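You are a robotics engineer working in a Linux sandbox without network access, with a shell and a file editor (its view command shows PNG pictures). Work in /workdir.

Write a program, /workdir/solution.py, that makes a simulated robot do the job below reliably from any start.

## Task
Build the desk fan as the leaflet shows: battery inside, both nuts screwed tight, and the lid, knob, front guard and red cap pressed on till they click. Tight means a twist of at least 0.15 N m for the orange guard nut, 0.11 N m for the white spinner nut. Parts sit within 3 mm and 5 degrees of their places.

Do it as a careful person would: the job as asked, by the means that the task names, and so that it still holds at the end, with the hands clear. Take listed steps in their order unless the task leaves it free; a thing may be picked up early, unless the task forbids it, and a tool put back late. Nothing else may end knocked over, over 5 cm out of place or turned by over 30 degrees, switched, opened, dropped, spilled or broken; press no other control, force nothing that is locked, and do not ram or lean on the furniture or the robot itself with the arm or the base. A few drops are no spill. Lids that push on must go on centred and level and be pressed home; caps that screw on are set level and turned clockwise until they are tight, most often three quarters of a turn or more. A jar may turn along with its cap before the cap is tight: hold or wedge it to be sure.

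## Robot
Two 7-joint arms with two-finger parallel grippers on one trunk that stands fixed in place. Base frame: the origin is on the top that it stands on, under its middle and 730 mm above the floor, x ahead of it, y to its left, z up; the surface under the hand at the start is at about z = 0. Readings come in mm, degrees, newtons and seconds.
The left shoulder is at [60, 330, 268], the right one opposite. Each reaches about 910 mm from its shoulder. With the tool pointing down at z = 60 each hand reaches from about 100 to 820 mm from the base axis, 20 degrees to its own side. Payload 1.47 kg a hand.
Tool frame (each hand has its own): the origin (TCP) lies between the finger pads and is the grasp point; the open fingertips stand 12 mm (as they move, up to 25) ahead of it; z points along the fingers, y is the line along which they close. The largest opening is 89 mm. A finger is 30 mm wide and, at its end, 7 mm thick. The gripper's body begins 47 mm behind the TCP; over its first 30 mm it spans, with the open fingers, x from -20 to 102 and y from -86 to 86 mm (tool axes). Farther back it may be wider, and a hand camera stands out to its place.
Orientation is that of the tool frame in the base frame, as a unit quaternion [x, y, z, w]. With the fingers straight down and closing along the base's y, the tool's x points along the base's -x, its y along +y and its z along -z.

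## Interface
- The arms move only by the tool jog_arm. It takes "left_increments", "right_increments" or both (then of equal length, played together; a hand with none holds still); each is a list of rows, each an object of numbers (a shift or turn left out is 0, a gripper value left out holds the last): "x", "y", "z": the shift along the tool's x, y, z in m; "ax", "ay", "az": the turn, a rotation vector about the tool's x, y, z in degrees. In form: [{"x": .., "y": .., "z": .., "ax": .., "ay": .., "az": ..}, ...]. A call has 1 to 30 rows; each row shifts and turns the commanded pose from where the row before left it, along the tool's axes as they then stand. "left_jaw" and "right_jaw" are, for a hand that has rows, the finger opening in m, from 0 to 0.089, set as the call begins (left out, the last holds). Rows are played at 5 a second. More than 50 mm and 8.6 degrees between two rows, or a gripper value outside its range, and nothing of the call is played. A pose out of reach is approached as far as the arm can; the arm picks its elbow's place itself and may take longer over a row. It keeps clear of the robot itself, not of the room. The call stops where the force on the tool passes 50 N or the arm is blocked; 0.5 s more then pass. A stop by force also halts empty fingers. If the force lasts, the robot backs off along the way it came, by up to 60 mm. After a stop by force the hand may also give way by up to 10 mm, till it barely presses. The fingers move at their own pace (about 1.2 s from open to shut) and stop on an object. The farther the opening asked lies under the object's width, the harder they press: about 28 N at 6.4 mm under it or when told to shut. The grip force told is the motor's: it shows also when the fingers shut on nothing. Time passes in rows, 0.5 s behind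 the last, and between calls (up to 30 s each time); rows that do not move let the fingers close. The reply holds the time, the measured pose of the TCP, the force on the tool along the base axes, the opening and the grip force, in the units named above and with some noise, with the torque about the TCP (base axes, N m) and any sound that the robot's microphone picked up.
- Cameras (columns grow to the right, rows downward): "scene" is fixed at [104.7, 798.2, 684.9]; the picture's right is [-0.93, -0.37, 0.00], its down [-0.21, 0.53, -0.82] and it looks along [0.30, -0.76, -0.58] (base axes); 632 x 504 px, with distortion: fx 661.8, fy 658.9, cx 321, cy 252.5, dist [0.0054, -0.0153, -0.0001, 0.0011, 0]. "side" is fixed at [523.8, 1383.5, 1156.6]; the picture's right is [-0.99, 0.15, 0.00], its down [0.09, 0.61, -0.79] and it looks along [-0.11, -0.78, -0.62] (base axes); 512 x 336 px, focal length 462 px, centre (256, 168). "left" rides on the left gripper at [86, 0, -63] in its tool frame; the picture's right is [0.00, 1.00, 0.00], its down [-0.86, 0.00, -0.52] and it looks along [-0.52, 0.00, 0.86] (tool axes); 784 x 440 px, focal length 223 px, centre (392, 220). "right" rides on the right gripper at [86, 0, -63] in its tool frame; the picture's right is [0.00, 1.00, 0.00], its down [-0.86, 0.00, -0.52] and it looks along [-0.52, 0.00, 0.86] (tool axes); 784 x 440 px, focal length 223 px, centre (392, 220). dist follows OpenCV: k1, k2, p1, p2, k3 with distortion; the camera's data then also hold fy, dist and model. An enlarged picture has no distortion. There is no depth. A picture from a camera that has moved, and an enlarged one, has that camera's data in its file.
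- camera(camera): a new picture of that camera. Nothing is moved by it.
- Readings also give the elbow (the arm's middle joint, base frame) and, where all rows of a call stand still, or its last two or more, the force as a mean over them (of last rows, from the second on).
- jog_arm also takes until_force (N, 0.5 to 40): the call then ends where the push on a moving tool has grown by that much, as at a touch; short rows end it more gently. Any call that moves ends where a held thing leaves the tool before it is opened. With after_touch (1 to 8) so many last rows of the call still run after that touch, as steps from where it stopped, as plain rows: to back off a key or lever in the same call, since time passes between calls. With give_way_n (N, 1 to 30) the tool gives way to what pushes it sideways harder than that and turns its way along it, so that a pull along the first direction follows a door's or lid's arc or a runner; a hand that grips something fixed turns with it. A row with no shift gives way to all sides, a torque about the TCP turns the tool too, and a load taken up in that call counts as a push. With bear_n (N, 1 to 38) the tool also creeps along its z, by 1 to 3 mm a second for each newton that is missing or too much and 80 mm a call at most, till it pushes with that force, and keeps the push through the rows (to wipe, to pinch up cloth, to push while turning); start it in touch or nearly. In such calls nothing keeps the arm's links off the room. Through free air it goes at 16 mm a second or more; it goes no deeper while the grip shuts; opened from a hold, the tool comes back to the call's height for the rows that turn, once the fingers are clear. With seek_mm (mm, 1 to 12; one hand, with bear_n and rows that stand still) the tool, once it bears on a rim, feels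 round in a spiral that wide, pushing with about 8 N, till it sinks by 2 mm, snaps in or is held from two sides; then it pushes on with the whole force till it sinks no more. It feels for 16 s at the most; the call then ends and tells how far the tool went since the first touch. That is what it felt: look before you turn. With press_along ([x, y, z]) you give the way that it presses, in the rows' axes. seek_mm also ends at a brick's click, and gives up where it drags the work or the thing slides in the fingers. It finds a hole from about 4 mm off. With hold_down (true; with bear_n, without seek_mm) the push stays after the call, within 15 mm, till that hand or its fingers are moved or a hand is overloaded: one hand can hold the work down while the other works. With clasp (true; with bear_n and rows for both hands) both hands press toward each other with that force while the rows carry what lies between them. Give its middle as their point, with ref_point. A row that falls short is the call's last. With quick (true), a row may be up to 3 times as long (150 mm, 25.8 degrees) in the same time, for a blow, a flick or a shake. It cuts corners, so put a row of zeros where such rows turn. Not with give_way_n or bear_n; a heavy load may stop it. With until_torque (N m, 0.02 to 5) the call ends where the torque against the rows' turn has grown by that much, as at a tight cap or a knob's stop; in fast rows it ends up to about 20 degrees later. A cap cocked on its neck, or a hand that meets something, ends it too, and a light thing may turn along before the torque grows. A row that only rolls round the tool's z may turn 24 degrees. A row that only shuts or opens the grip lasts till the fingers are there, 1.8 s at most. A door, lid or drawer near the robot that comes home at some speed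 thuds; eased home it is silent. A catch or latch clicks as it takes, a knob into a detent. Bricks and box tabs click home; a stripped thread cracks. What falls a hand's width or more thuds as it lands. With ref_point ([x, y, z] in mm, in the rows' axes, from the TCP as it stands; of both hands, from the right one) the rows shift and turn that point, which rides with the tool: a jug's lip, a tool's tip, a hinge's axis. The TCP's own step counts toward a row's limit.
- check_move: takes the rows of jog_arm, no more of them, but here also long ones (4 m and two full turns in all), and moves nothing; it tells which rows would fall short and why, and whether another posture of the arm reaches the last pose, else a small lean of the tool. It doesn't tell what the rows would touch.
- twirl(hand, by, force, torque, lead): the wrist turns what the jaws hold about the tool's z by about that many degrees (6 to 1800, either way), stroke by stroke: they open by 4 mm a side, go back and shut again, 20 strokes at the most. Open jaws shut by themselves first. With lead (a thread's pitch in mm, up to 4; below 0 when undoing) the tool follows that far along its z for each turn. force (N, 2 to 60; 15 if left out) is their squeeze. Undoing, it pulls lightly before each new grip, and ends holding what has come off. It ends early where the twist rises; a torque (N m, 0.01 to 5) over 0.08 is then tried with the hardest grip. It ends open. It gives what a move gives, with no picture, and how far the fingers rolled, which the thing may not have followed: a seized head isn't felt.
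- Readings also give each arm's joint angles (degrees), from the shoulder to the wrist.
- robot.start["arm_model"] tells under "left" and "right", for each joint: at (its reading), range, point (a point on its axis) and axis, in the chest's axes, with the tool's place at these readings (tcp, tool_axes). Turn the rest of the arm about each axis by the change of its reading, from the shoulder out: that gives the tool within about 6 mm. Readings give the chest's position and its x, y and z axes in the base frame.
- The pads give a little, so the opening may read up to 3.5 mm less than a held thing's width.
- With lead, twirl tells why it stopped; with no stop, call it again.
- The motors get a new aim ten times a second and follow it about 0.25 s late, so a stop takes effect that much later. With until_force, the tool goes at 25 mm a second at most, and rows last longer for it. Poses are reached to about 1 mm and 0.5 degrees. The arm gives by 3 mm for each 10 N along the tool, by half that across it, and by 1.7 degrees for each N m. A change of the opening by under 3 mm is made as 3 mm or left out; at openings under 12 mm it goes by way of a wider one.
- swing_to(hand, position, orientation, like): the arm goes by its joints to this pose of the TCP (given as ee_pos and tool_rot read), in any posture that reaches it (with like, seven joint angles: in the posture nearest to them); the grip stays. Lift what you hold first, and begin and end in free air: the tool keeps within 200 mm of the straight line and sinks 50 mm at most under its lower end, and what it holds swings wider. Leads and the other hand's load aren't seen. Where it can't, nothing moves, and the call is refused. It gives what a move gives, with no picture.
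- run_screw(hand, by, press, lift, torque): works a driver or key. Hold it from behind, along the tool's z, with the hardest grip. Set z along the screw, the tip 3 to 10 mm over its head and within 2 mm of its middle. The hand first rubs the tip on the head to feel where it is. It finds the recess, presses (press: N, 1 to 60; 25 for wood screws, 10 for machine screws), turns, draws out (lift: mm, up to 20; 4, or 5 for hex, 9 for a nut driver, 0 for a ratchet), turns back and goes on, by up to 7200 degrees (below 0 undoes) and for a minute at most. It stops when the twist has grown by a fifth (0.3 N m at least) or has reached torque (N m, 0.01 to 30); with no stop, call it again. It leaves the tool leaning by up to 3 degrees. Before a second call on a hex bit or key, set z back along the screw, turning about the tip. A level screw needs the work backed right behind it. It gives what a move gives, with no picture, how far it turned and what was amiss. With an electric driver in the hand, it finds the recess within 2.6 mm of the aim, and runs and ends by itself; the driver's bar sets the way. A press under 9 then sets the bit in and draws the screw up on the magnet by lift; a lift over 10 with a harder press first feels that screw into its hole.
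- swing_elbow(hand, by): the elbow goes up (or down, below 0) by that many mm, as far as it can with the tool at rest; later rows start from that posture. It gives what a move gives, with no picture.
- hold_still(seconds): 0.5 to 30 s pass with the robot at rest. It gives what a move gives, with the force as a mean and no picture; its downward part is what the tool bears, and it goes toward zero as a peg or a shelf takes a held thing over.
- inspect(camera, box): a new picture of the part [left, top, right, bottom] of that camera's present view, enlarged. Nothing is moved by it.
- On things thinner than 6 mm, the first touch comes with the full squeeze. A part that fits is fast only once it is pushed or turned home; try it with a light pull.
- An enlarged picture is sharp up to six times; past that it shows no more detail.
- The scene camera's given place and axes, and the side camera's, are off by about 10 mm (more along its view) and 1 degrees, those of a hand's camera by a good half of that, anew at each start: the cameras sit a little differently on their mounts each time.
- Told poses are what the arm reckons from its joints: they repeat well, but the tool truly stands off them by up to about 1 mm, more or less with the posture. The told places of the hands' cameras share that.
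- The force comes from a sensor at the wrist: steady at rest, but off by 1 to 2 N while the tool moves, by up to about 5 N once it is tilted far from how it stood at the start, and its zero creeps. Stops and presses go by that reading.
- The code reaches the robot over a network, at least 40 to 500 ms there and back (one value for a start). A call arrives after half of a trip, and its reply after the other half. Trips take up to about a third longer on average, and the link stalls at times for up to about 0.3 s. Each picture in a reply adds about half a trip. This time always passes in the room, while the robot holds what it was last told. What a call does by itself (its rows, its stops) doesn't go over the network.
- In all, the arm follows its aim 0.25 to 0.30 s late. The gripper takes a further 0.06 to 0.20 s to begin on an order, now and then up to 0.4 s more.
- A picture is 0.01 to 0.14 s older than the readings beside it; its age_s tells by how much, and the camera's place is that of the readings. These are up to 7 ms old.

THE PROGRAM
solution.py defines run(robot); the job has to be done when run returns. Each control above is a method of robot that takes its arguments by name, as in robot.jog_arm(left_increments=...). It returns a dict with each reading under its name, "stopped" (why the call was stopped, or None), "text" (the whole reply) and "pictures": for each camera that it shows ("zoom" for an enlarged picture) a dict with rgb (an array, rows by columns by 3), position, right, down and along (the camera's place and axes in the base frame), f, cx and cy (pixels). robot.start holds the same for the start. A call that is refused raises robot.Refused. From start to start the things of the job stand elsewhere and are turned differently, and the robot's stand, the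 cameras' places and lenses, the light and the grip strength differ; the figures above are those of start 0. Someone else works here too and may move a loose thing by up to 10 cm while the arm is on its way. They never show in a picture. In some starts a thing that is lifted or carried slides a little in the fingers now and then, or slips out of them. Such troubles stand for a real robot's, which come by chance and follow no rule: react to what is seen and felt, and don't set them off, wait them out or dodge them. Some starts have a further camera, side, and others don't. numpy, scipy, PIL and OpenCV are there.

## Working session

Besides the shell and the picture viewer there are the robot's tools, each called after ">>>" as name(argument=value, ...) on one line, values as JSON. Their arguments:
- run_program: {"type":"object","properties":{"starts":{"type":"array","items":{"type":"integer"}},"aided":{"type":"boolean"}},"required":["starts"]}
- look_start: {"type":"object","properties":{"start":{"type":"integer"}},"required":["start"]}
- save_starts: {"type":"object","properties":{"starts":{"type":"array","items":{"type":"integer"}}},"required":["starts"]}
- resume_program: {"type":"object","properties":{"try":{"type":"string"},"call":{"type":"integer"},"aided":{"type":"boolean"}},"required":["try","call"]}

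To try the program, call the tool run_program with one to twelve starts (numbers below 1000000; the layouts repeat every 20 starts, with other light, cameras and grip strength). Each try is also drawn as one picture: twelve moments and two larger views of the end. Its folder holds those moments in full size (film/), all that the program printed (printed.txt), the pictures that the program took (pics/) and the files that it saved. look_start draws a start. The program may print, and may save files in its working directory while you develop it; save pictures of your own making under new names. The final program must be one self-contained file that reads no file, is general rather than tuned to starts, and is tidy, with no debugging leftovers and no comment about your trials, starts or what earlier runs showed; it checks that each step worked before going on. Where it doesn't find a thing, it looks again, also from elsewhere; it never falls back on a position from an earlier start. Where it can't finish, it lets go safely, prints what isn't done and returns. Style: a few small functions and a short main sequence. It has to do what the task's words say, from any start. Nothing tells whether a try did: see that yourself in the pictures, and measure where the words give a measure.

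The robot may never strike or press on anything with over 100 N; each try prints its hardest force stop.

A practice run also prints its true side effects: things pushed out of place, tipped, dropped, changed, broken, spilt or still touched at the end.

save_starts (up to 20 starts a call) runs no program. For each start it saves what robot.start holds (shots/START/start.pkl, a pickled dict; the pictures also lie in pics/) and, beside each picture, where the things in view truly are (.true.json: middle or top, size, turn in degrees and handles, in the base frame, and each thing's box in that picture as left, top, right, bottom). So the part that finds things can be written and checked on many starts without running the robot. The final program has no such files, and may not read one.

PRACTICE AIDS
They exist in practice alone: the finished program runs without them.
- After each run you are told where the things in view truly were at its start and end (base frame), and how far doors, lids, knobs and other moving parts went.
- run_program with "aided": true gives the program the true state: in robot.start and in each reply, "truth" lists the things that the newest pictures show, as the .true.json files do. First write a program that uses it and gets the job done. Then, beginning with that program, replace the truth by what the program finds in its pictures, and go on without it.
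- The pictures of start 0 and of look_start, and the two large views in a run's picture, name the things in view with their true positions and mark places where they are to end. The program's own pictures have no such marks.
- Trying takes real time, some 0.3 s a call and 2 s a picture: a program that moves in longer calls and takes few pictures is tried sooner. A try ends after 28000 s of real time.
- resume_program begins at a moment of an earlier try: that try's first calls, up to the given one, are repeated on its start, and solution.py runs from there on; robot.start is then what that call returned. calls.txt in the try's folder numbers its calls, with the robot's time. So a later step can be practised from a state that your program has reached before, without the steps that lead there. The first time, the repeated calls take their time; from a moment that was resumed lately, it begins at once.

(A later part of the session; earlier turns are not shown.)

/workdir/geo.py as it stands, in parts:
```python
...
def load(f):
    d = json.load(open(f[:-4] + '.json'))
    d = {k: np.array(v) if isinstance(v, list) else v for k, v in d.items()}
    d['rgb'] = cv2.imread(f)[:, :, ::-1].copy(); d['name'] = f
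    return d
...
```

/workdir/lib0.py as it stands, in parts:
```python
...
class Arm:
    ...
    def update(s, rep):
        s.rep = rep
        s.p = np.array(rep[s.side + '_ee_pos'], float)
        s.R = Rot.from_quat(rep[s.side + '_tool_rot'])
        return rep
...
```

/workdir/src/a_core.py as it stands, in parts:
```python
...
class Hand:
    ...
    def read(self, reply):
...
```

View /workdir/v/a.png

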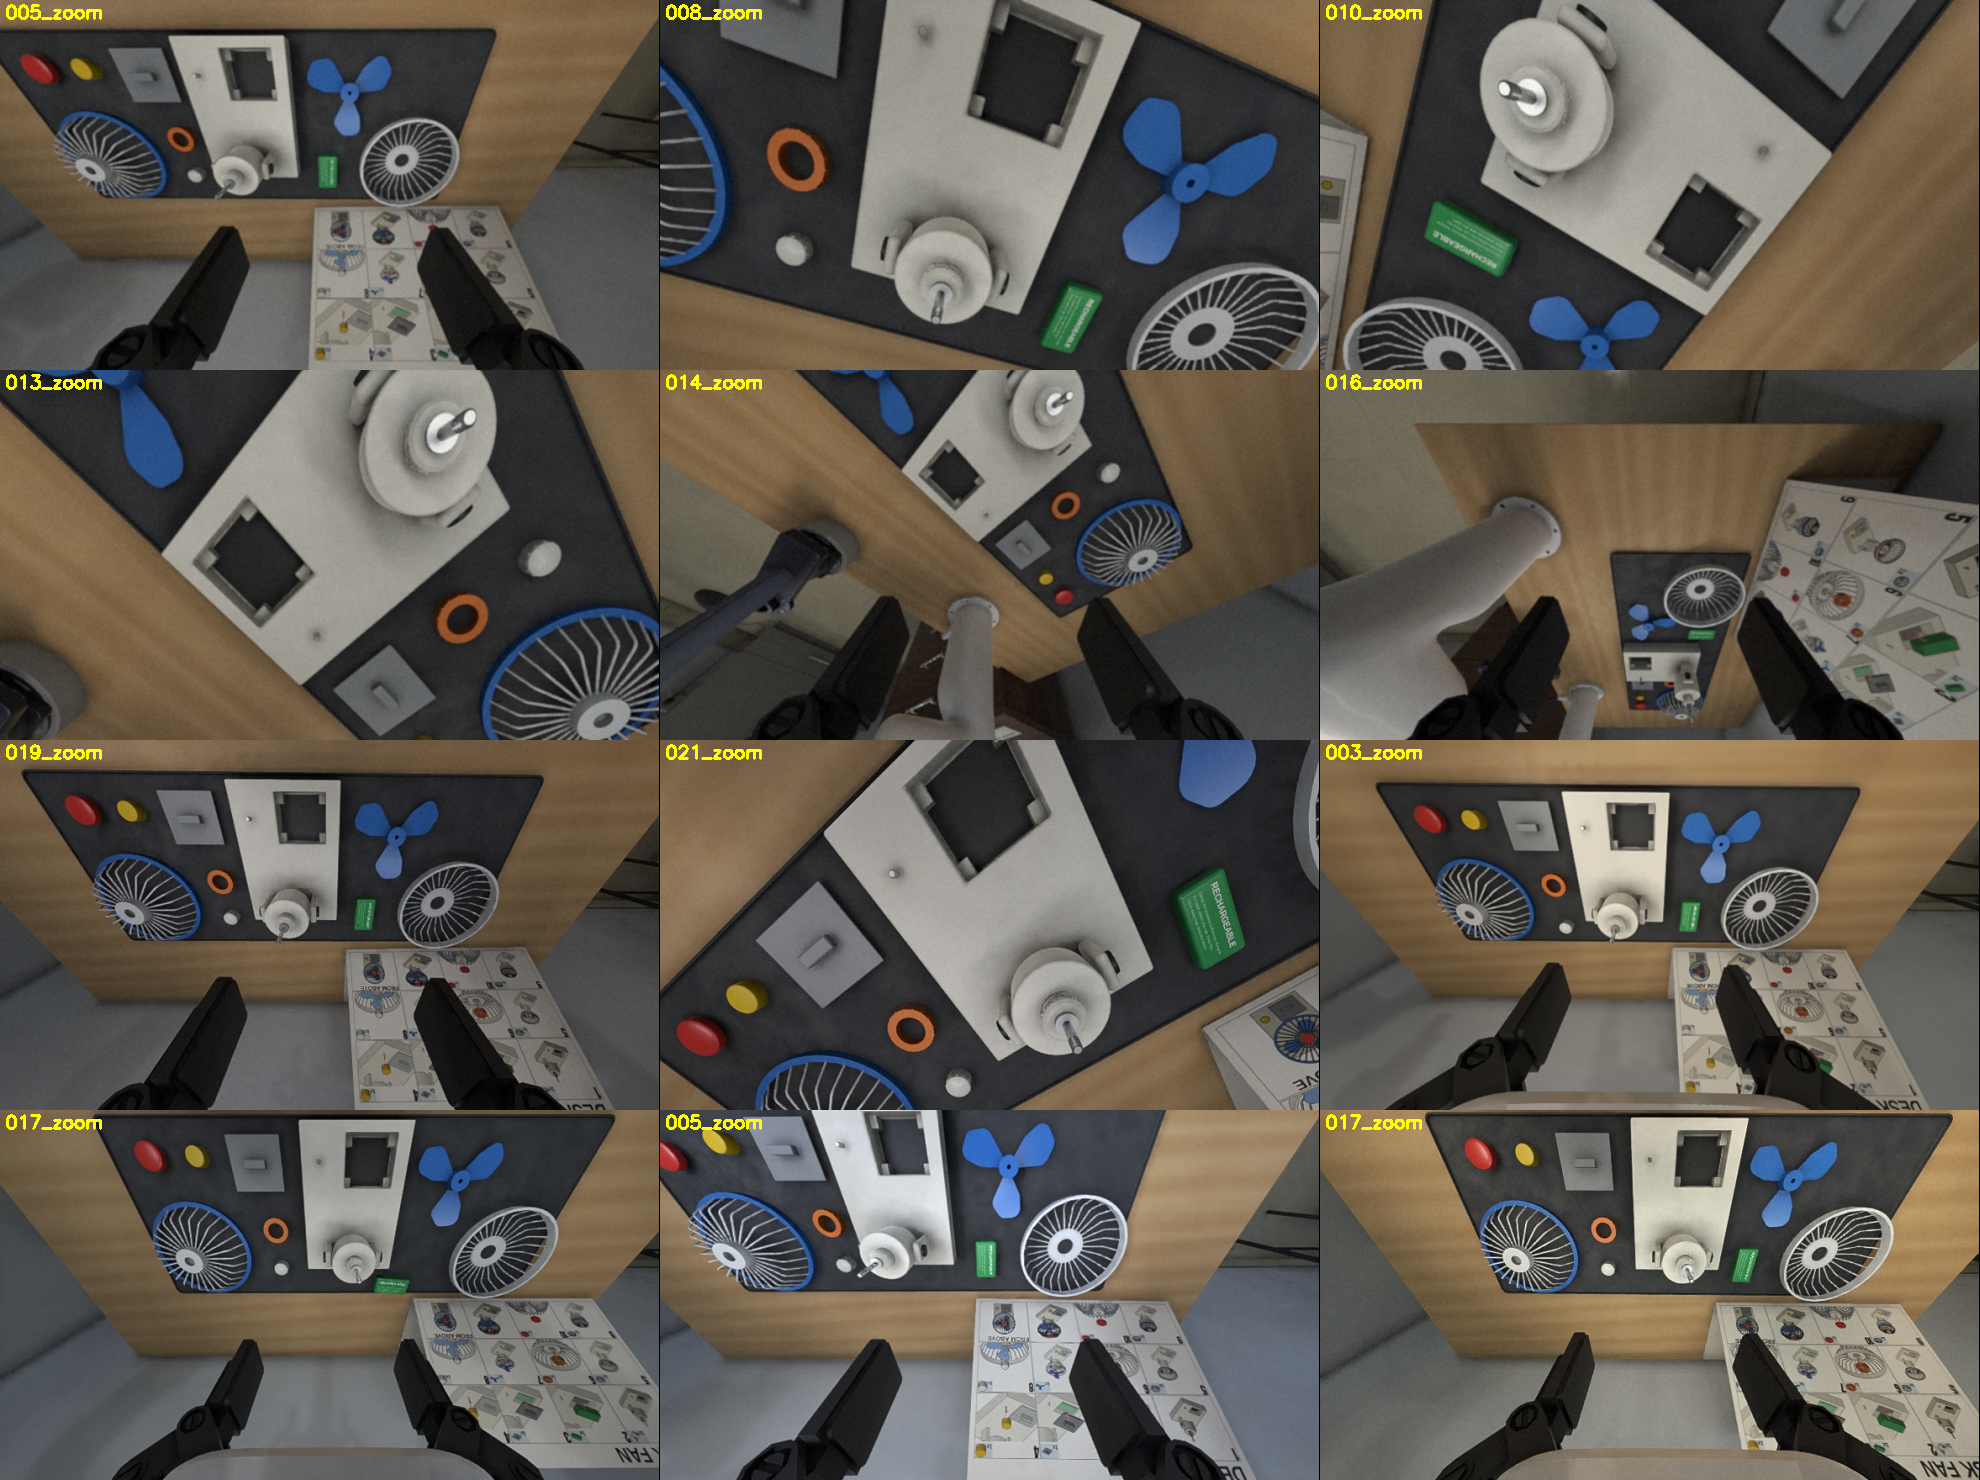

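```bash
cd /workdir; cat > col.py <<'EOF'
import pickle,json,numpy as np,cv2
np.set_printoptions(precision=2,suppress=True,linewidth=200)
D={}
for s in range(20):
    d=pickle.load(open(f'shots/{s}/start.pkl','rb'))
    for cam in ('left','right'):
        rgb=d['pictures'][cam]['rgb'].astype(np.float32)
        for t in json.load(open(f'shots/{s}/pics/000_{cam}.true.json'))['things']:
            l,tp,r,b=t['box']
            if tp<2 or l<2 or r>782 or 'leaflet' in t['name']: continue
            px=rgb[tp:b,l:r].reshape(-1,3)
            hsv=cv2.cvtColor(px[None]/255,cv2.COLOR_RGB2HSV)[0]
            n=t['name']
            if any(k in n for k in ('red','green','blue','yellow','orange')):
                ch=px.max(1)-px.min(1); 
                if 'blue' in n: ch=px[:,2]-px[:,0]
                if 'green' in n: ch=px[:,1]-px[:,0]
                sel=ch>=np.percentile(ch,92 if 'rimmed' in n else 80)
            elif 'tray' in n:
                sel=hsv[:,2]<np.percentile(hsv[:,2],35)
                w=(hsv[:,1]>.3)&(hsv[:,0]>15)&(hsv[:,0]<50)
                D.setdefault('wood',[]).append(np.median(px[w],0))
            elif 'lid' in n: sel=hsv[:,2]>np.percentile(hsv[:,2],35)
            else: sel=px.min(1)>=np.percentile(px.min(1),80)
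            D.setdefault(n,[]).append(np.median(px[sel],0))
for n,v in D.items():
    v=np.array(v,np.float32); h=cv2.cvtColor(v[None]/255,cv2.COLOR_RGB2HSV)[0]
    if 'red' in n: h[:,0]=(h[:,0]+180)%360-180
    print(f'{n:26s}',len(v),'rgb',np.median(v,0),'H',np.percentile(h[:,0],[0,50,100]),'S',np.percentile(h[:,1],[0,50,100]),'V',np.percentile(h[:,2],[0,50,100]))
EOF
python3 col.py
```

```text
Traceback (most recent call last):
  File "/workdir/col.py", line 9, in <module>
    l,tp,r,b=t['box']
             ~^^^^^^^
KeyError: 'box'
```

```bash
cd /workdir; sed -i "s/            l,tp,r,b=t\['box'\]/            if 'box' not in t: continue\n            l,tp,r,b=t['box']/" col.py; python3 col.py
```

```text
desk fan base              18 rgb [196.  195.  183.5] H [ 33.75  48.55 210.  ] S [0.01 0.07 0.13] V [0.61 0.78 1.  ]
green battery pack         40 rgb [ 57.5 128.5  74. ] H [130.31 136.81 142.14] S [0.45 0.56 0.64] V [0.39 0.5  0.73]
white rear guard           23 rgb [181. 177. 173.] H [ 12.    68.57 228.  ] S [0.01 0.05 0.08] V [0.55 0.71 0.92]
blue fan blade             18 rgb [ 48.5  98.  161.5] H [213.18 214.7  216.36] S [0.67 0.7  0.74] V [0.52 0.63 0.8 ]
grey battery lid           18 rgb [110.  109.  112.5] H [ 15. 191. 240.] S [0.02 0.05 0.12] V [0.34 0.45 0.64]
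yellow speed knob          20 rgb [169.5 140.   37. ] H [44.6  46.99 50.2 ] S [0.69 0.79 0.84] V [0.45 0.66 0.91]
orange guard nut           38 rgb [181.5 105.5  59.5] H [20.61 22.07 24.74] S [0.54 0.67 0.75] V [0.53 0.71 0.99]
white spinner nut          40 rgb [184.25 181.   176.  ] H [ 20.  60. 290.] S [0.   0.04 0.1 ] V [0.55 0.72 1.  ]
blue rimmed front guard    33 rgb [ 49.  81. 129.] H [213.87 216.72 219.13] S [0.5  0.63 0.7 ] V [0.35 0.51 0.82]
red centre cap             19 rgb [142.  40.  36.] H [-0.66  2.14  3.  ] S [0.69 0.74 0.78] V [0.36 0.56 0.77]
wood                       7 rgb [117.  95.  64.] H [32.22 33.6  35.09] S [0.41 0.45 0.47] V [0.42 0.46 0.51]
black parts tray           7 rgb [42. 41. 40.] H [  0.  30. 270.] S [0.02 0.05 0.1 ] V [0.14 0.16 0.2 ]
```

```bash
cd /workdir; cat > src/a_geom.py <<'EOF'
import cv2
import numpy as np
from scipy.optimize import least_squares
from scipy.spatial.transform import Rotation

TRAY_Z = 4.
inv = np.linalg.inv
norm = np.linalg.norm


# ---------------------------------------------------------------- geometry

def frame(xyz=(0, 0, 0), yaw=0., tilt=(0, 0)):
    T = np.eye(4)
    turn = Rotation.from_rotvec([*tilt, 0], degrees=True) * Rotation.from_euler('z', yaw, degrees=True)
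    T[:3] = np.c_[turn.as_matrix(), xyz]
    return T


def apply(T, points):
    return np.asarray(points, float) @ T[:3, :3].T + T[:3, 3]


def yaw_of(T):
    return np.degrees(np.arctan2(T[1, 0] - T[0, 1], T[0, 0] + T[1, 1]))


def tilt_of(T):
    return np.degrees(np.arccos(np.clip(T[2, 2], -1, 1)))


def wrap(angle, period=360.):
    return (angle + period / 2) % period - period / 2


# An edge is a row of samples: place, tangent, and a normal that has to face the camera.

def outline(corners, z, seen, n):
    corners = np.asarray(corners, float)
    runs = np.roll(corners, -1, 0) - corners
    xy = (corners[:, None] + np.linspace(.1, .9, n)[:, None] * runs[:, None]).reshape(-1, 2)
    return edge(xy, np.repeat(runs / norm(runs, axis=1, keepdims=True), n, 0), z, seen)


def edge(xy, along, z, seen):
    zero = np.zeros(len(xy))
    out = np.c_[along[:, 1], -along[:, 0], zero]
    normal = {'near': out, 'far': -out, 'all': out * 0 + [0, 0, 1]}[seen]
    return np.stack([np.c_[xy, zero + z], np.c_[along, zero], normal], 1)


def ring(r, z, seen='all', at=(0, 0), n=60):
    a = np.arange(n) * 2 * np.pi / n
    return edge(at + r * np.c_[np.cos(a), np.sin(a)], np.c_[-np.sin(a), np.cos(a)], z, seen)


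def rect(x, y, z, seen='all', at=(0, 0), n=20):
    return outline(np.array([[-x, -y], [x, -y], [x, y], [-x, y]]) / 2 + at, z, seen, n)


def disc(r):
    return lambda x, y: np.hypot(x, y) < r


def band(inner, outer):
    return lambda x, y: abs(np.hypot(x, y) - (inner + outer) / 2) < (outer - inner) / 2


def slab(length, width, at=(0, 0)):
    return lambda x, y: (abs(x - at[0]) < length / 2) & (abs(y - at[1]) < width / 2)


def vanes(x, y):
    r, a = np.hypot(x, y), np.radians(wrap(np.degrees(np.arctan2(y, x)), 120))
    return (r < 14) | (r * abs(np.sin(a)) < np.interp(r * np.cos(a), [12, 45, 62, 71, 72], [7, 22, 20, 9, -1]))
EOF
cat > src/b_parts.py <<'EOF'


# ---------------------------------------------------------------- the kit
# Lengths are in mm. Each part has its origin in the middle of its underside.

class Part:
    def __init__(self, name, colour, shape, level, radius, height, edges, period=0, **fitting):
        self.name, self.colour, self.shape, self.level = name, colour, shape, level
        self.radius, self.height, self.period = radius, height, period
        self.edges = np.concatenate(edges)
        self.__dict__.update(fitting)


BAY, PIN, SHAFT = (-61.5, 22.), (-61.5, -52.), (67.7, 0.)

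BASE = Part('base', 'pale', lambda x, y: slab(215, 156)(x, y) & ~slab(62, 68, BAY)(x, y), 33, 133, 162,
            [rect(214.9, 156, 32.5, 'far', n=40), rect(66.8, 72.9, 33.2, 'near', BAY),
             ring(32.8, 103.8, 'far', SHAFT), ring(7, 128, 'all', SHAFT, 20)], period=360)
BATTERY = Part('battery', 'green', slab(70, 37), 14, 40, 19,
               [rect(69.6, 36.2, 17.2, 'far'), rect(69.6, 36.2, 1.5, 'near')], period=180)
LID = Part('lid', 'pale', slab(80, 74), 8, 55, 19,
           [rect(79.8, 73.8, 7.7, 'far'), rect(79.8, 73.8, 5.5, 'near'), rect(32.5, 10.7, 18.4, n=8)], period=180)
KNOB = Part('knob', 'yellow', disc(14), 12, 14, 17, [ring(13.45, 16.3), ring(13.45, 0, 'near')])
REAR_GUARD = Part('rear guard', 'pale', band(80, 87), 38, 87, 40,
                  [ring(86.2, 40, n=120), ring(82.2, 40, n=120), ring(32, 3), ring(14.3, 3)])
GUARD_NUT = Part('guard nut', 'orange', band(14, 22), 12, 22, 14, [ring(22, 14), ring(14.2, 14), ring(22, 0, 'near')])
BLADE = Part('blade', 'blue', vanes, 11, 72, 22, [ring(13.9, 22), ring(3.3, 22, n=24), ring(13.9, 0, 'near')], period=120)
SPINNER = Part('spinner nut', 'pale', disc(12), 17, 13, 21, [ring(12.9, 16.8), ring(12.9, 0, 'near')])
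FRONT_GUARD = Part('front guard', 'blue', band(82, 90), 10, 90, 57,
                   [ring(22, 57), ring(8.45, 57, n=30), ring(90, 12, n=120), ring(82.4, 12, n=120)])
CAP = Part('red cap', 'red', disc(19), 13, 19, 18, [ring(18.95, 15.6), ring(18.95, 7.1, 'near')])
PARTS = [BATTERY, LID, KNOB, REAR_GUARD, GUARD_NUT, BLADE, SPINNER, FRONT_GUARD, CAP]
EOF
cat > src/c_vision.py <<'EOF'


# ---------------------------------------------------------------- seeing

HUES = {'red': (2, 11, .5), 'orange': (21, 7, .5), 'yellow': (47, 8, .6), 'green': (137, 30, .33), 'blue': (216, 14, .35)}


class View:
    """A picture together with the pose of the camera that took it."""

    def __init__(self, picture, camera):
        self.camera, self.f = camera, picture['f']
        self.centre = np.array([picture['cx'], picture['cy']]) - .5
        self.rgb = cv2.GaussianBlur(picture['rgb'].astype(np.float32), (0, 0), 1.)
        self.size = np.array(self.rgb.shape[1::-1])

    def project(self, points, nudge=np.eye(4)):
        """Pixels of the points, and how many pixels a millimetre spans there."""
        q = apply(inv(self.camera @ nudge), points)
        scale = self.f / np.maximum(q[..., 2], 1)
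        return q[..., :2] * scale[..., None] + self.centre, scale

    def sample(self, uv):
        return cv2.remap(self.rgb, uv.astype(np.float32), None, cv2.INTER_LINEAR)


def colour_map(rgb, colour):
    """How well each pixel fits a colour, from 0 to 1; 'pale' is any grey brighter than the tray."""
    hue, saturation, value = cv2.split(cv2.cvtColor(rgb / 255, cv2.COLOR_RGB2HSV))
    if colour in HUES:
        middle, spread, least = HUES[colour]
        return ((abs(wrap(hue - middle)) < spread) & (saturation > least) & (value > .1)).astype(np.float32)
    grey = (saturation < .3) & (value > .06)
    tray = np.percentile(value[grey], 15) if grey.any() else 1
    return (grey * np.clip((value / tray - 1.4) / .6, 0, 1)).astype(np.float32)


def spot(view, part, middle, half, z=TRAY_Z, step=2., count=3):
    """Rough poses of a part that stands at height z, found by its shape in a top view; the best first."""
    xs, ys = (np.arange(m - h - part.radius, m + h + part.radius, step) for m, h in zip(middle, np.broadcast_to(half, 2)))
    x, y = np.meshgrid(xs, ys)
    seen = colour_map(view.sample(view.project(np.dstack([x, y, x * 0 + z + part.level]))[0]), part.colour)
    k = int(part.radius / step + 12 / step)
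    grid = np.dstack([*np.meshgrid(*[np.arange(-k, k + 1) * step] * 2), np.zeros((2 * k + 1,) * 2)])
    yaws = np.arange(0, part.period or 1, 5)
    scores = []
    for yaw in yaws:
        inside = part.shape(*apply(frame(yaw=-yaw), grid).transpose(2, 0, 1)[:2])
        away = cv2.distanceTransform((~inside).astype(np.uint8), cv2.DIST_L2, 3) * step
        around = (away > 2) & (away < 12)
        scores.append(cv2.filter2D(seen, -1, inside / inside.sum() - around / around.sum(), borderType=cv2.BORDER_CONSTANT))
    best, turn = np.max(scores, 0), np.argmax(scores, 0)
    found = []
    while len(found) < count and best.max() > .35:
        i = np.unravel_index(best.argmax(), best.shape)
        found.append((best[i], frame([x[i], y[i], z], yaws[turn[i]])))
        best[np.hypot(x - x[i], y - y[i]) < part.radius] = 0
    return found


def trace(view, edges, pose, reach, nudge):
    """Search across each visible edge sample for the picture's edge: samples, pixels, normals, found."""
    points = apply(pose, edges[:, 0])
    uv, scale = view.project(points, nudge)
    facing = (((view.camera @ nudge)[:3, 3] - points) * (edges[:, 2] @ pose[:3, :3].T)).sum(1) > 0
    shown = facing & (abs(uv - view.size / 2) < view.size / 2 - 5).all(1)
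    edges, uv = edges[shown], uv[shown]
    if len(edges) < 8:
        return edges[:0, 0], uv[:0], uv[:0], np.zeros(0, bool)
    along = view.project(apply(pose, edges[:, 0] + .1 * edges[:, 1]), nudge)[0] - uv
    along /= norm(along, axis=1, keepdims=True)
    across = along[:, ::-1] * [1, -1]
    span = np.clip(reach * np.median(scale[shown]), 2.5, 100)
    s = np.arange(-np.ceil(span) - 1, np.ceil(span) + 1.1, .5)
    profile = sum(view.sample((uv + k * along)[:, None] + s[:, None] * across[:, None]) for k in (-3, -1.5, 0, 1.5, 3)) / 5
    slope, s = norm(profile[:, 2:] - profile[:, :-2], axis=2), s[2:-2]
    before, here, after = slope[:, :-2], slope[:, 1:-1], slope[:, 2:]
    merit = (here >= before) * (here >= after) * (here > 2.5) * np.sqrt(here) * np.exp(-(s / span) ** 2)
    at = np.arange(len(uv)), merit.argmax(1)
    offset = s[at[1]] + .25 * (before - after)[at] / np.minimum((before + after - 2 * here)[at], -1e-6)
    return edges[:, 0], uv + offset[:, None] * across, across, merit[at] > 0


def fit(views, edges, pose, slack, reach=3., camera_slack=(0,) * 6):
    """Adjust a pose, and if asked the camera's mount, till the edges lie on those in the pictures.

    The slacks tell how far x, y, z (mm) and the turns about them (degrees) may be off.
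    Returns the pose, the share of the edges that matched, and the mount's correction.
    """
    slack = np.r_[slack, camera_slack].astype(float)
    free, change = slack > 0, np.zeros(12)

    def poses(x):
        change[free] = x
        return pose @ frame(change[:3], change[5], change[3:5]), frame(change[6:9], change[11], change[9:11])

    def misses(x):
        moved, nudge = poses(x)
        out = []
        for view, (points, target, across, found) in zip(views, traces):
            uv, scale = view.project(apply(moved, points[found]), nudge)
            out.append(((uv - target[found]) * across[found]).sum(1) / scale)
        return np.concatenate(out)

    x = change[free]
    for span in np.geomspace(reach, .7, 3 + int(np.sqrt(3 * reach))):
        moved, nudge = poses(x)
        traces = [trace(view, edges, moved, span, nudge) for view in views]
        soft = max(span / 4, .2)
        x = least_squares(lambda x: np.r_[misses(x), x / slack[free] * soft], x, loss='cauchy', f_scale=soft, max_nfev=8).x
    matched = (abs(misses(x)) < .5).sum() / max(sum(len(t[0]) for t in traces), 30)
    return poses(x)[0], matched, poses(x)[1]
EOF
cat > t_vis.py <<'EOF'
import glob,json,time,re,pickle
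exec(open('src/a_geom.py').read()+open('src/b_parts.py').read()+open('src/c_vision.py').read())
np.set_printoptions(precision=2, suppress=True, linewidth=200)
import geo
def V(f,fix=np.eye(4)):
    p=geo.load(f); c=np.eye(4); c[:3]=np.c_[p['right'],p['down'],p['along'],p['position']]
    return View(p,c@fix)
TN={'battery':'green battery pack','lid':'grey battery lid','knob':'yellow speed knob','rear guard':'white rear guard','guard nut':'orange guard nut','blade':'blue fan blade','spinner nut':'white spinner nut','front guard':'blue rimmed front guard','red cap':'red centre cap','base':'desk fan base'}
for s in (0,1,3,4,5,8,13,16):
    T={}
    for f in glob.glob(f'shots/{s}/pics/*.true.json'):
        for t in json.load(open(f))['things']: T[t['name']]=t
    z=sorted(glob.glob(f'runs/005_start{s}/pics/*_zoom.png'))
    for h,o in (('L',0),('R',6)):
        t0=time.time()
        c=spot(V(z[o]),BASE,(350,0),(200,400),step=3)
        b=c[0][1]
        vs=[V(f) for f in z[o+1:o+4]]
        b2,q,n=fit(vs,BASE.edges,b,(20,20,0,0,0,5),15,(8,8,15,1,1,1))
        print(s,h,[round(float(k[0]),2) for k in c],b[:2,3],yaw_of(b).round(),'->',b2[:2,3]-T['desk fan base']['centre'][:2],yaw_of(b2).round(2),'q',q.round(2),n[:3,3],Rotation.from_matrix(n[:3,:3]).as_rotvec(degrees=True),round(time.time()-t0,1))
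        v=V(z[o],n); out=[]
        for p in PARTS:
            c=spot(v,p,(350,0),(200,500))
            tr=np.array(T[TN[p.name]]['centre'][:2])+(np.array([4.5,9.5]) if p is BLADE else 0)
            out.append(f"{p.name[:5]} "+'/'.join(f'{k[0]:.2f}' for k in c)+(f" {norm(c[0][1][:2,3]-tr):.0f}mm"+(f" {yaw_of(c[0][1]):.0f}d" if p.period else '') if c else ' NONE'))
        print('    ',' | '.join(out),round(time.time()-t0,1))
EOF
python3 t_vis.py
```

```text
0 L [0.72, 0.55, 0.48] [341. -53.] 0.0 -> [0.55 1.47] 8.54 q 0.88 [-0.83 -3.98 -3.71] [ 0.31  4.55 -7.21] 0.6
     batte 0.90 25mm 10d | lid 0.96/0.68/0.62 37mm 100d | knob 0.78/0.73 52mm | rear  0.71 35mm | guard 0.72 38mm | blade 0.95 11mm 10d | spinn 0.87/0.62/0.55 44mm | front 0.56 60mm | red c 0.83 61mm 1.3
0 R [0.83, 0.45, 0.38] [341. -53.] 0.0 -> [-1.45 -0.6 ] -0.52 q 0.87 [  2.58  -5.84 -14.14] [-0.33 -0.23  0.49] 0.5
     batte 0.87 3mm 0d | lid 0.98/0.77/0.69 3mm 90d | knob 0.87/0.36 2mm | rear  0.67 3mm | guard 0.87 2mm | blade 0.91 3mm 0d | spinn 0.85/0.58/0.57 3mm | front 0.65 4mm | red c 0.84 3mm 1.3
1 L [0.57, 0.51, 0.48] [ 317. -104.] -5.0 -> [-1.1  -0.48] -0.51 q 0.87 [-1.18  3.54 15.08] [ 0.06 -0.71  0.16] 0.7
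     batte 0.90 3mm 0d | lid 0.95/0.73/0.66 5mm 90d | knob 0.78/0.72 7mm | rear  0.67 3mm | guard 0.67 4mm | blade 0.91/0.36 1mm 0d | spinn 0.82/0.59/0.57 4mm | front 0.45 6mm | red c 0.78/0.40 5mm 1.5
1 R [0.58, 0.52, 0.45] [ 323. -107.] -5.0 -> [0.71 0.69] -2.27 q 0.89 [-1.14 -1.28 13.91] [-0.08 -0.55  1.51] 0.5
     batte 0.87 6mm 0d | lid 0.98/0.73/0.63 9mm 90d | knob 0.81/0.60 12mm | rear  0.66 11mm | guard 0.80 9mm | blade 0.90 7mm 0d | spinn 0.79/0.60/0.57 10mm | front 0.58 15mm | red c 0.83 15mm 1.3
3 L [0.7, 0.55, 0.52] [335. -11.] 0.0 -> [ 0.9  -0.14] 6.49 q 0.88 [-0.43  1.79 -1.47] [ 0.21  3.4  -6.12] 0.5
     batte 0.79 19mm 5d | lid 0.98/0.67/0.65 23mm 95d | knob 0.79/0.56 34mm | rear  0.61 30mm | guard 0.76 23mm | blade 0.89 12mm 10d | spinn 0.78/0.56/0.56 28mm | front 0.53 40mm | red c 0.85 40mm 1.3
3 R [0.71, 0.53, 0.38] [329.  -5.] 0.0 -> [-0.66  1.45] -12.05 q 0.87 [2.82 3.83 0.38] [-0.32 -6.85 10.69] 0.5
     batte 0.76 48mm 170d | lid 0.98/0.65/0.51 25mm 80d | knob 0.90/0.43 45mm | rear  0.54 71mm | guard 0.84 29mm | blade 0.90 43mm 110d | spinn 0.75/0.70/0.55 46mm | front 0.63 61mm | red c 0.90 61mm 1.3
4 L [0.76, 0.45, 0.43] [281.  -8.] 0.0 -> [0.13 0.59] -3.73 q 0.89 [6.43 2.42 2.4 ] [ 0.07 -2.04  3.51] 0.5
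     batte 0.91 10mm 80d | lid 0.97/0.64/0.62 13mm 85d | knob 0.81/0.55 19mm | rear  0.68 16mm | guard 0.81 13mm | blade 0.89 11mm 115d | spinn 0.86/0.55/0.55 14mm | front 0.62 21mm | red c 0.86 23mm 1.3
4 R [0.86, 0.42, 0.42] [293.  -5.] 0.0 -> [ 0.56 -1.48] 9.93 q 0.84 [ -6.63  -4.28 -14.48] [-0.43  5.2  -8.45] 0.7
     batte 0.87 36mm 95d | lid 0.95/0.67/0.63 23mm 100d | knob 0.91 38mm | rear  0.58 58mm | guard 0.95 17mm | blade 0.86 36mm 10d | spinn 0.85/0.55/0.55 24mm | front 0.70 43mm | red c 0.86 49mm 1.5
5 L [0.79, 0.5, 0.45] [290. -59.] 0.0 -> [-0.6   1.23] -0.82 q 0.87 [-5.81 -1.89 -8.8 ] [-0.09 -0.6   0.4 ] 0.6
     batte 0.89 0mm 0d | lid 0.96/0.61/0.59 1mm 90d | knob 0.78/0.72 3mm | rear  0.69 4mm | guard 0.74 2mm | blade 0.91 3mm 0d | spinn 0.84/0.58/0.56 2mm | front 0.54 3mm | red c 0.82 2mm 1.4
5 R [0.79, 0.49, 0.45] [287. -68.] 0.0 -> [1.4  1.22] -2.67 q 0.87 [-0.29 -1.09 -3.49] [-0.22 -0.83  1.41] 0.5
     batte 0.90 4mm 0d | lid 0.97/0.65/0.63 6mm 90d | knob 0.87/0.43 9mm | rear  0.67 9mm | guard 0.87 4mm | blade 0.89 7mm 0d | spinn 0.82/0.59/0.59 6mm | front 0.68 11mm | red c 0.83 13mm 1.3
8 L [0.64, 0.49, 0.43] [ 278. -104.] 5.0 -> [-1.66 -1.08] 1.63 q 0.86 [ 2.48  3.04 14.99] [ 0.13  0.58 -1.25] 0.5
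     batte 0.87 3mm 0d | lid 0.94/0.64/0.57 8mm 90d | knob 0.81/0.69 12mm | rear  0.73 5mm | guard 0.77 8mm | blade 0.89/0.36 3mm 5d | spinn 0.94/0.71/0.58 7mm | front 0.53 12mm | red c 0.73 17mm 1.3
8 R [0.78, 0.54, 0.45] [281. -98.] 0.0 -> [-1.54  0.72] -10.55 q 0.86 [3.46 2.02 3.72] [ 0.04 -5.53  8.59] 0.6
     batte 0.84 24mm 170d | lid 0.95/0.65/0.63 42mm 80d | knob 0.81/0.40 58mm | rear  0.75 43mm | guard 0.86 38mm | blade 0.91 22mm 110d | spinn 0.78/0.66/0.57 41mm | front 0.60 67mm | red c 0.76 74mm 1.3
13 L [0.63, 0.5, 0.43] [ 332. -104.] -5.0 -> [0.38 0.12] 0.28 q 0.88 [-1.7   0.54  3.24] [ 0.07  0.79 -0.1 ] 0.8
     batte 0.84 1mm 0d | lid 0.96/0.68/0.68 3mm 90d | knob 0.78/0.72 6mm | rear  0.70 1mm | guard 0.67 4mm | blade 0.93/0.35 2mm 0d | spinn 0.83/0.57/0.55 3mm | front 0.47 4mm | red c 0.79/0.40 3mm 1.7
13 R [0.68, 0.57, 0.44] [ 335. -104.] 0.0 -> [-0.94  0.45] -0.45 q 0.88 [ 5.81 -2.68 -0.05] [-0.14 -0.31  0.71] 0.5
     batte 0.88 1mm 0d | lid 0.98/0.77/0.68 3mm 90d | knob 0.83/0.51 2mm | rear  0.68 3mm | guard 0.83 4mm | blade 0.91 2mm 0d | spinn 0.81/0.58/0.58 3mm | front 0.56 4mm | red c 0.84 3mm 1.3
16 L [0.63, 0.55, 0.54] [281.  -5.] 0.0 -> [-1.43 -0.3 ] -1.83 q 0.87 [ 2.6  -3.29  9.85] [-0.24 -0.38  1.11] 0.5
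     batte 0.86 3mm 0d | lid 0.98/0.65/0.62 7mm 90d | knob 0.82/0.55 10mm | rear  0.66 7mm | guard 0.83 6mm | blade 0.92 6mm 0d | spinn 0.86/0.55/0.54 7mm | front 0.61 12mm | red c 0.86 11mm 1.2
16 R [0.83, 0.48, 0.48] [284.  10.] 0.0 -> [-1.32  0.64] 1.03 q 0.89 [-8.65  2.01 -7.16] [ 0.07  0.12 -1.1 ] 0.5
     batte 0.83 5mm 0d | lid 0.95/0.67/0.63 1mm 90d | knob 0.92/0.38 3mm | rear  0.60 7mm | guard 0.93 1mm | blade 0.86 5mm 0d | spinn 0.87/0.61/0.57 2mm | front 0.72 4mm | red c 0.87 3mm 1.3
```

```bash
cd /workdir; rm src/a_core.py; cat > src/d_hand.py <<'EOF'


# ---------------------------------------------------------------- moving

FINGERS_DOWN = np.diag([-1., 1., -1., 1.])
SHOULDER = (60., 330.)
TRAVEL_Z = 270.
STILL = [{'z': 0.}]


def tool(xyz, yaw):
    """Fingers down; at yaw 0 they close along y and the camera is on the robot's side."""
    return frame(xyz, yaw) @ FINGERS_DOWN


def raised(pose, by):
    return frame((0, 0, by)) @ pose


def fingertip(opening):
    """How far the fingertips stand ahead of the TCP: they swing on 55 mm links."""
    return np.sqrt(55 ** 2 - (opening / 2 - 9) ** 2) - 30


class Hand:
    def __init__(self, robot, side):
        self.robot, self.side, self.sign = robot, side, 1 if side == 'left' else -1
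        self.read(robot.start)
        picture = robot.start['pictures'][side]
        self.lens = picture
        self.told_mount = inv(self.pose) @ self.camera_of(picture)
        self.mount = self.told_mount

    @staticmethod
    def camera_of(picture):
        return np.r_[np.c_[picture['right'], picture['down'], picture['along'], picture['position']], [[0, 0, 0, 1]]]

    def read(self, reply):
        self.pose = frame(reply[self.side + '_ee_pos'])
        self.pose[:3, :3] = Rotation.from_quat(reply[self.side + '_tool_rot']).as_matrix()
        self.width = reply[self.side + '_grip_width']
        self.force = np.array(reply[self.side + '_wrist_force'])
        self.joints = reply[self.side + '_joint angles']
        return reply

    @property
    def xyz(self):
        return self.pose[:3, 3].copy()

    def heading(self, pose):
        return np.degrees(np.arctan2(pose[1, 3] - self.sign * SHOULDER[1], pose[0, 3] - SHOULDER[0]))

    def wrist(self, pose):
        """How far the wrist is turned from the middle of its range, which ends with the camera facing the shoulder."""
        return wrap(yaw_of(pose @ FINGERS_DOWN) - self.heading(pose) - 180)

    def jog(self, rows, jaw=None, **options):
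        if jaw is not None:
            options[self.side + '_jaw'] = float(np.clip(jaw, 0, 89)) / 1000
        return self.read(self.robot.jog_arm(**{self.side + '_increments': rows}, **options))

    def move(self, goal, step=45., jaw=None, settle=2, **options):
        """Go straight to a pose, turning the way round that the wrist allows."""
        joint = self.sign * self.joints[6]
        wrist = joint + wrap(self.wrist(self.pose) - joint)
        turn = self.wrist(goal) - wrist + self.heading(goal) - self.heading(self.pose)
        lean = Rotation.from_matrix((frame(yaw=-turn) @ goal @ inv(self.pose))[:3, :3]).as_rotvec(degrees=True)
        shift = goal[:3, 3] - self.xyz
        n = int(np.ceil(max(norm(shift) / step, (abs(turn) + norm(lean)) / 8.3, 1)))
        share = np.cumsum(np.r_[0, .4, np.ones(n - 1), .4, .2]) / n
        start = Rotation.from_matrix(self.pose[:3, :3])
        path = [Rotation.from_euler('z', turn * s, degrees=True) * Rotation.from_rotvec(lean * s, degrees=True) * start for s in share]
        steps = [(*a.inv().apply(shift * s / 1000), *(a.inv() * b).as_rotvec(degrees=True))
                 for a, b, s in zip(path, path[1:], np.diff(share))]
        rows = [dict(zip(('x', 'y', 'z', 'ax', 'ay', 'az'), map(float, s))) for s in steps] + STILL * settle
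        for first in range(0, len(rows), 30):
            reply = self.jog(rows[first:first + 30], jaw, **options)
            if reply['stopped']:
                break
        return reply

    def travel(self, goal, height=TRAVEL_Z, jaw=None):
        """Go up, across and down."""
        if self.xyz[2] < height - 5:
            self.move(raised(self.pose, height - self.xyz[2]), settle=0)
        self.move(raised(goal, max(height - goal[2, 3], 0)), jaw=jaw, settle=0 if goal[2, 3] < height else 2)
        if goal[2, 3] < height:
            self.move(goal)

    def grip(self, opening):
        return self.jog(STILL * 8, opening)

    def look(self, part=None, pose=None, margin=10.):
        """A picture of the hand's camera, enlarged round a part if one is given."""
        size = np.array(self.lens['rgb'].shape[1::-1])
        box = np.r_[0, 0, size]
        if part:
            q = apply(inv(self.pose @ self.mount) @ pose, part.edges[:, 0])
            scale = self.lens['f'] / np.maximum(q[:, 2:], 1)
            uv = q[:, :2] * scale + [self.lens['cx'], self.lens['cy']]
            low, high = np.clip((uv - margin * scale).min(0), 0, size), np.clip((uv + margin * scale).max(0), 0, size)
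            half = max(((high - low) / size).max(), 1 / 6) * size / 2
            middle = np.clip((low + high) / 2, half, size - half)
            box = np.r_[middle - half, middle + half]
        picture = self.robot.inspect(camera=self.side, box=[int(round(b)) for b in box])['pictures']['zoom']
        self.pose[:3, :3] = (self.camera_of(picture) @ inv(self.told_mount))[:3, :3]
        return View(picture, self.pose @ self.mount)
EOF
cat > src/z_debug.py <<'EOF'


# ================================================================ DEBUG (not in the final build)
import pickle, time as _time
np.set_printoptions(precision=2, suppress=True, linewidth=220)
_LOG = open('log.txt', 'w')
_N = {'call': 0, 'pic': 0, 'clock': 0}
def log(*a):
    print(f"[{_N['call']:3d} {_N['clock']:5.0f}s]", *a, file=_LOG, flush=True)
def ps(T):
    r = Rotation.from_matrix((T @ inv(frame(yaw=yaw_of(T))))[:3, :3]).as_rotvec(degrees=True)
    return f"{T[:3, 3]} yaw {yaw_of(T):.1f} tilt {r[:2]}"
class _Robot:
    def __init__(s, r): s._r = r; s.start = r.start; s.Refused = r.Refused
    def __getattr__(s, name):
        f = getattr(s._r, name)
        def call(**k):
            _N['call'] += 1
            try: rep = f(**k)
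            except s._r.Refused as e:
                log('REFUSED', name, e); raise
            if 'clock' in rep:
                _N['clock'] = rep['clock']
                side = k.get('hand') or ('left' if 'left_increments' in k else 'right')
                std = ('clock', 'left_', 'right_', 'chest', 'left joints', 'right joints')
                extra = [l for l in rep['text'].split('\n') if not l.startswith(std)]
                opts = {a: (round(b, 4) if isinstance(b, float) else b) for a, b in k.items() if 'increments' not in a}
                T = np.eye(4); T[:3, :3] = Rotation.from_quat(rep[side + '_tool_rot']).as_matrix()
                log(name[:5], side[0], opts or '', '->', rep[side + '_ee_pos'], f"y{yaw_of(T @ FINGERS_DOWN):.1f} t{tilt_of(T @ FINGERS_DOWN):.1f} j7 {rep[side + '_joint angles'][6]:.0f}", 'w', rep[side + '_grip_width'], rep[side + '_grip_force'],
                    'F', rep[side + '_wrist_force'], 'M', rep[side + '_torque'], rep['stopped'] or '', extra or '')
            if rep.get('truth'): _N['truth'] = rep['truth']
            return rep
        return call
_fit = fit
def fit(views, edges, pose, *a, **k):
    out = _fit(views, edges, pose, *a, **k)
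    name = next((p.name for p in [BASE] + PARTS if p.edges is edges), 'x')
    for v in views:
        im = np.ascontiguousarray(v.rgb[:, :, ::-1].astype(np.uint8))
        pts, target, across, found = trace(v, edges, out[0], .7, out[2])
        if len(pts):
            uv, sc = v.project(apply(out[0], pts), out[2])
            ok = found & (abs(((uv - target) * across).sum(1) / sc) < .5)
            for (u, w), o in zip(uv, ok): cv2.circle(im, (int(u * 8), int(w * 8)), 12, (0, 255, 0) if o else (255, 0, 255), -1, cv2.LINE_AA, 3)
        _N['pic'] += 1
        cv2.imwrite(f"f{_N['pic']:03d}_c{_N['call']}_{name.replace(' ', '')}.jpg", im, [cv2.IMWRITE_JPEG_QUALITY, 80])
    log(f"   fit f{_N['pic']:03d}", name, ps(out[0]), f'q {out[1]:.2f}', 'moved', out[0][:3, 3] - pose[:3, 3])
    return out
_look = Hand.look
_CAMS = {}
def _look2(self, *a, **k):
    v = _look(self, *a, **k)
    _CAMS[_N['call']] = (self.side, v.camera, self.pose.copy(), self.width)
    pickle.dump(_CAMS, open('cams.pkl', 'wb'))
    return v
Hand.look = _look2
_run = run
def run(robot):
    t = _time.time()
    try: _run(_Robot(robot))
    finally: log('END real', round(_time.time() - t))
EOF
cat > src/e_exp.py <<'EOF'

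ON_TRAY = (10, 10, 0, 0, 0, 5)
LOOSE = (5, 5, 5, 3, 3, 3)

def calibrate(hand):
    hand.travel(tool((320, 0, 290), 0))
    base = spot(hand.look(), BASE, (350, 0), (200, 400), step=3)[0][1]
    views = []
    for yaw, side in ((0, 1), (0, -1), (180, -1), (180, 1)):
        hand.move(tool((base[0, 3] + (15 if yaw else -15), base[1, 3] + 70 * side * hand.sign, TRAVEL_Z), yaw))
        views.append(hand.look(BASE, base, 25))
    base, matched, nudge = fit(views, BASE.edges, base, (20, 20, 0, 0, 0, 5), 15, (8, 8, 15, 1, 1, 1))
    hand.mount = hand.mount @ nudge
    log('CAL', nudge[:3, 3], Rotation.from_matrix(nudge[:3, :3]).as_rotvec(degrees=True))
    return base

def park(hand):
    hand.travel(tool((320, 400 * hand.sign, 290), -90 * hand.sign))

def run(robot):
    L, R = Hand(robot, 'left'), Hand(robot, 'right')
    park(R)
    bl = calibrate(L); park(L)
    br = calibrate(R)
    R.travel(tool((320, 0, 290), 0))
    v = R.look()
    poses = {}
    for p in PARTS:
        c = spot(v, p, (350, 0), (170, 500))
        poses[p.name] = fit([R.look(p, c[0][1])], p.edges, c[0][1], ON_TRAY, 4)[0]
    park(R)
    pickle.dump(dict(L=(L.told_mount, L.mount), R=(R.told_mount, R.mount), bl=bl, br=br, poses=poses, lens={k: v for k, v in L.lens.items()}), open('state.pkl', 'wb'))
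    # fingertip heights by touch
    spot_ = apply(br, (-40, -170 - 90, 0))
    R.travel(tool((spot_[0], -500, 60), 90))
    for w in (0, 27, 44, 60):
        R.grip(w)
        R.move(tool((spot_[0], -500, 29), 90))
        R.move(tool((spot_[0], -500, 15), 90), step=1, until_force=3)
        R.read(robot.hold_still(seconds=.5))
        R.move(raised(R.pose, 15))
    for i in range(3):
        R.move(tool((spot_[0], -500, 60), 90))
    R.jog([{'z': -0.001}]); R.jog([{'z': -0.001}]); R.jog(STILL); R.jog(STILL)
    L.travel(tool((spot_[0] + 30, -130, 230), -90))
    R.move(tool((spot_[0], -400, 120), 90))
    R.grip(44)
    L.look()
    R.move(tool((spot_[0], -400, 120), 180))
    L.look()
EOF
cat > build.sh <<'EOF'
#!/bin/bash
# build.sh main [nodebug]
cd /workdir/src
cat a_geom.py b_parts.py c_vision.py d_hand.py $1 > ../solution.py
[ -z "$2" ] && cat z_debug.py >> ../solution.py
python3 -m py_compile ../solution.py; wc -l ../solution.py
EOF
chmod +x build.sh; ./build.sh e_exp.py
```

```text
437 ../solution.py
```

>>> run_program(starts=[0])

```text
start 0: the program ran to its end; ended at 135 s after 73 calls; force stops 0; side effects: none; picture: runs/006_start0/film.png
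truly, at the start (base frame, mm): desk fan base middle [334.0, -50.0, 85.0], turned -90.0 degrees; green battery pack middle [439.0, 85.0, 14.0], turned 0.0 degrees; white rear guard middle [418.0, 232.0, 24.0], turned -90.0 degrees; blue fan blade middle [290.0, 111.0, 15.0], turned -120.0 degrees; grey battery lid middle [274.0, -202.0, 14.0], turned -90.0 degrees; yellow speed knob middle [264.0, -290.0, 13.0], turned -90.0 degrees; orange guard nut middle [374.0, -185.0, 11.0], turned -90.0 degrees; white spinner nut middle [449.0, -185.0, 15.0], turned -90.0 degrees; blue rimmed front guard middle [416.0, -332.0, 33.0], turned -90.0 degrees; red centre cap middle [264.0, -360.0, 13.0], turned -90.0 degrees; black parts tray middle [364.0, -50.0, 4.0], turned -90.0 degrees; fan leaflet middle [632.0, 278.0, 133.0], turned -89.0 degrees
truly, at the end (base frame, mm): desk fan base middle [334.0, -50.0, 85.0], turned -90.0 degrees; green battery pack middle [439.0, 85.0, 14.0], turned 0.0 degrees; white rear guard middle [418.0, 232.0, 24.0], turned -90.0 degrees; blue fan blade middle [290.0, 111.0, 15.0], turned -120.0 degrees; grey battery lid middle [274.0, -202.0, 14.0], turned -90.0 degrees; yellow speed knob middle [264.0, -290.0, 13.0], turned -90.0 degrees; orange guard nut middle [374.0, -185.0, 11.0], turned -90.0 degrees; white spinner nut middle [449.0, -185.0, 15.0], turned -90.0 degrees; blue rimmed front guard middle [416.0, -332.0, 33.0], turned -90.0 degrees; red centre cap middle [264.0, -360.0, 13.0], turned -90.0 degrees; black parts tray middle [364.0, -50.0, 4.0], turned -90.0 degrees
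```

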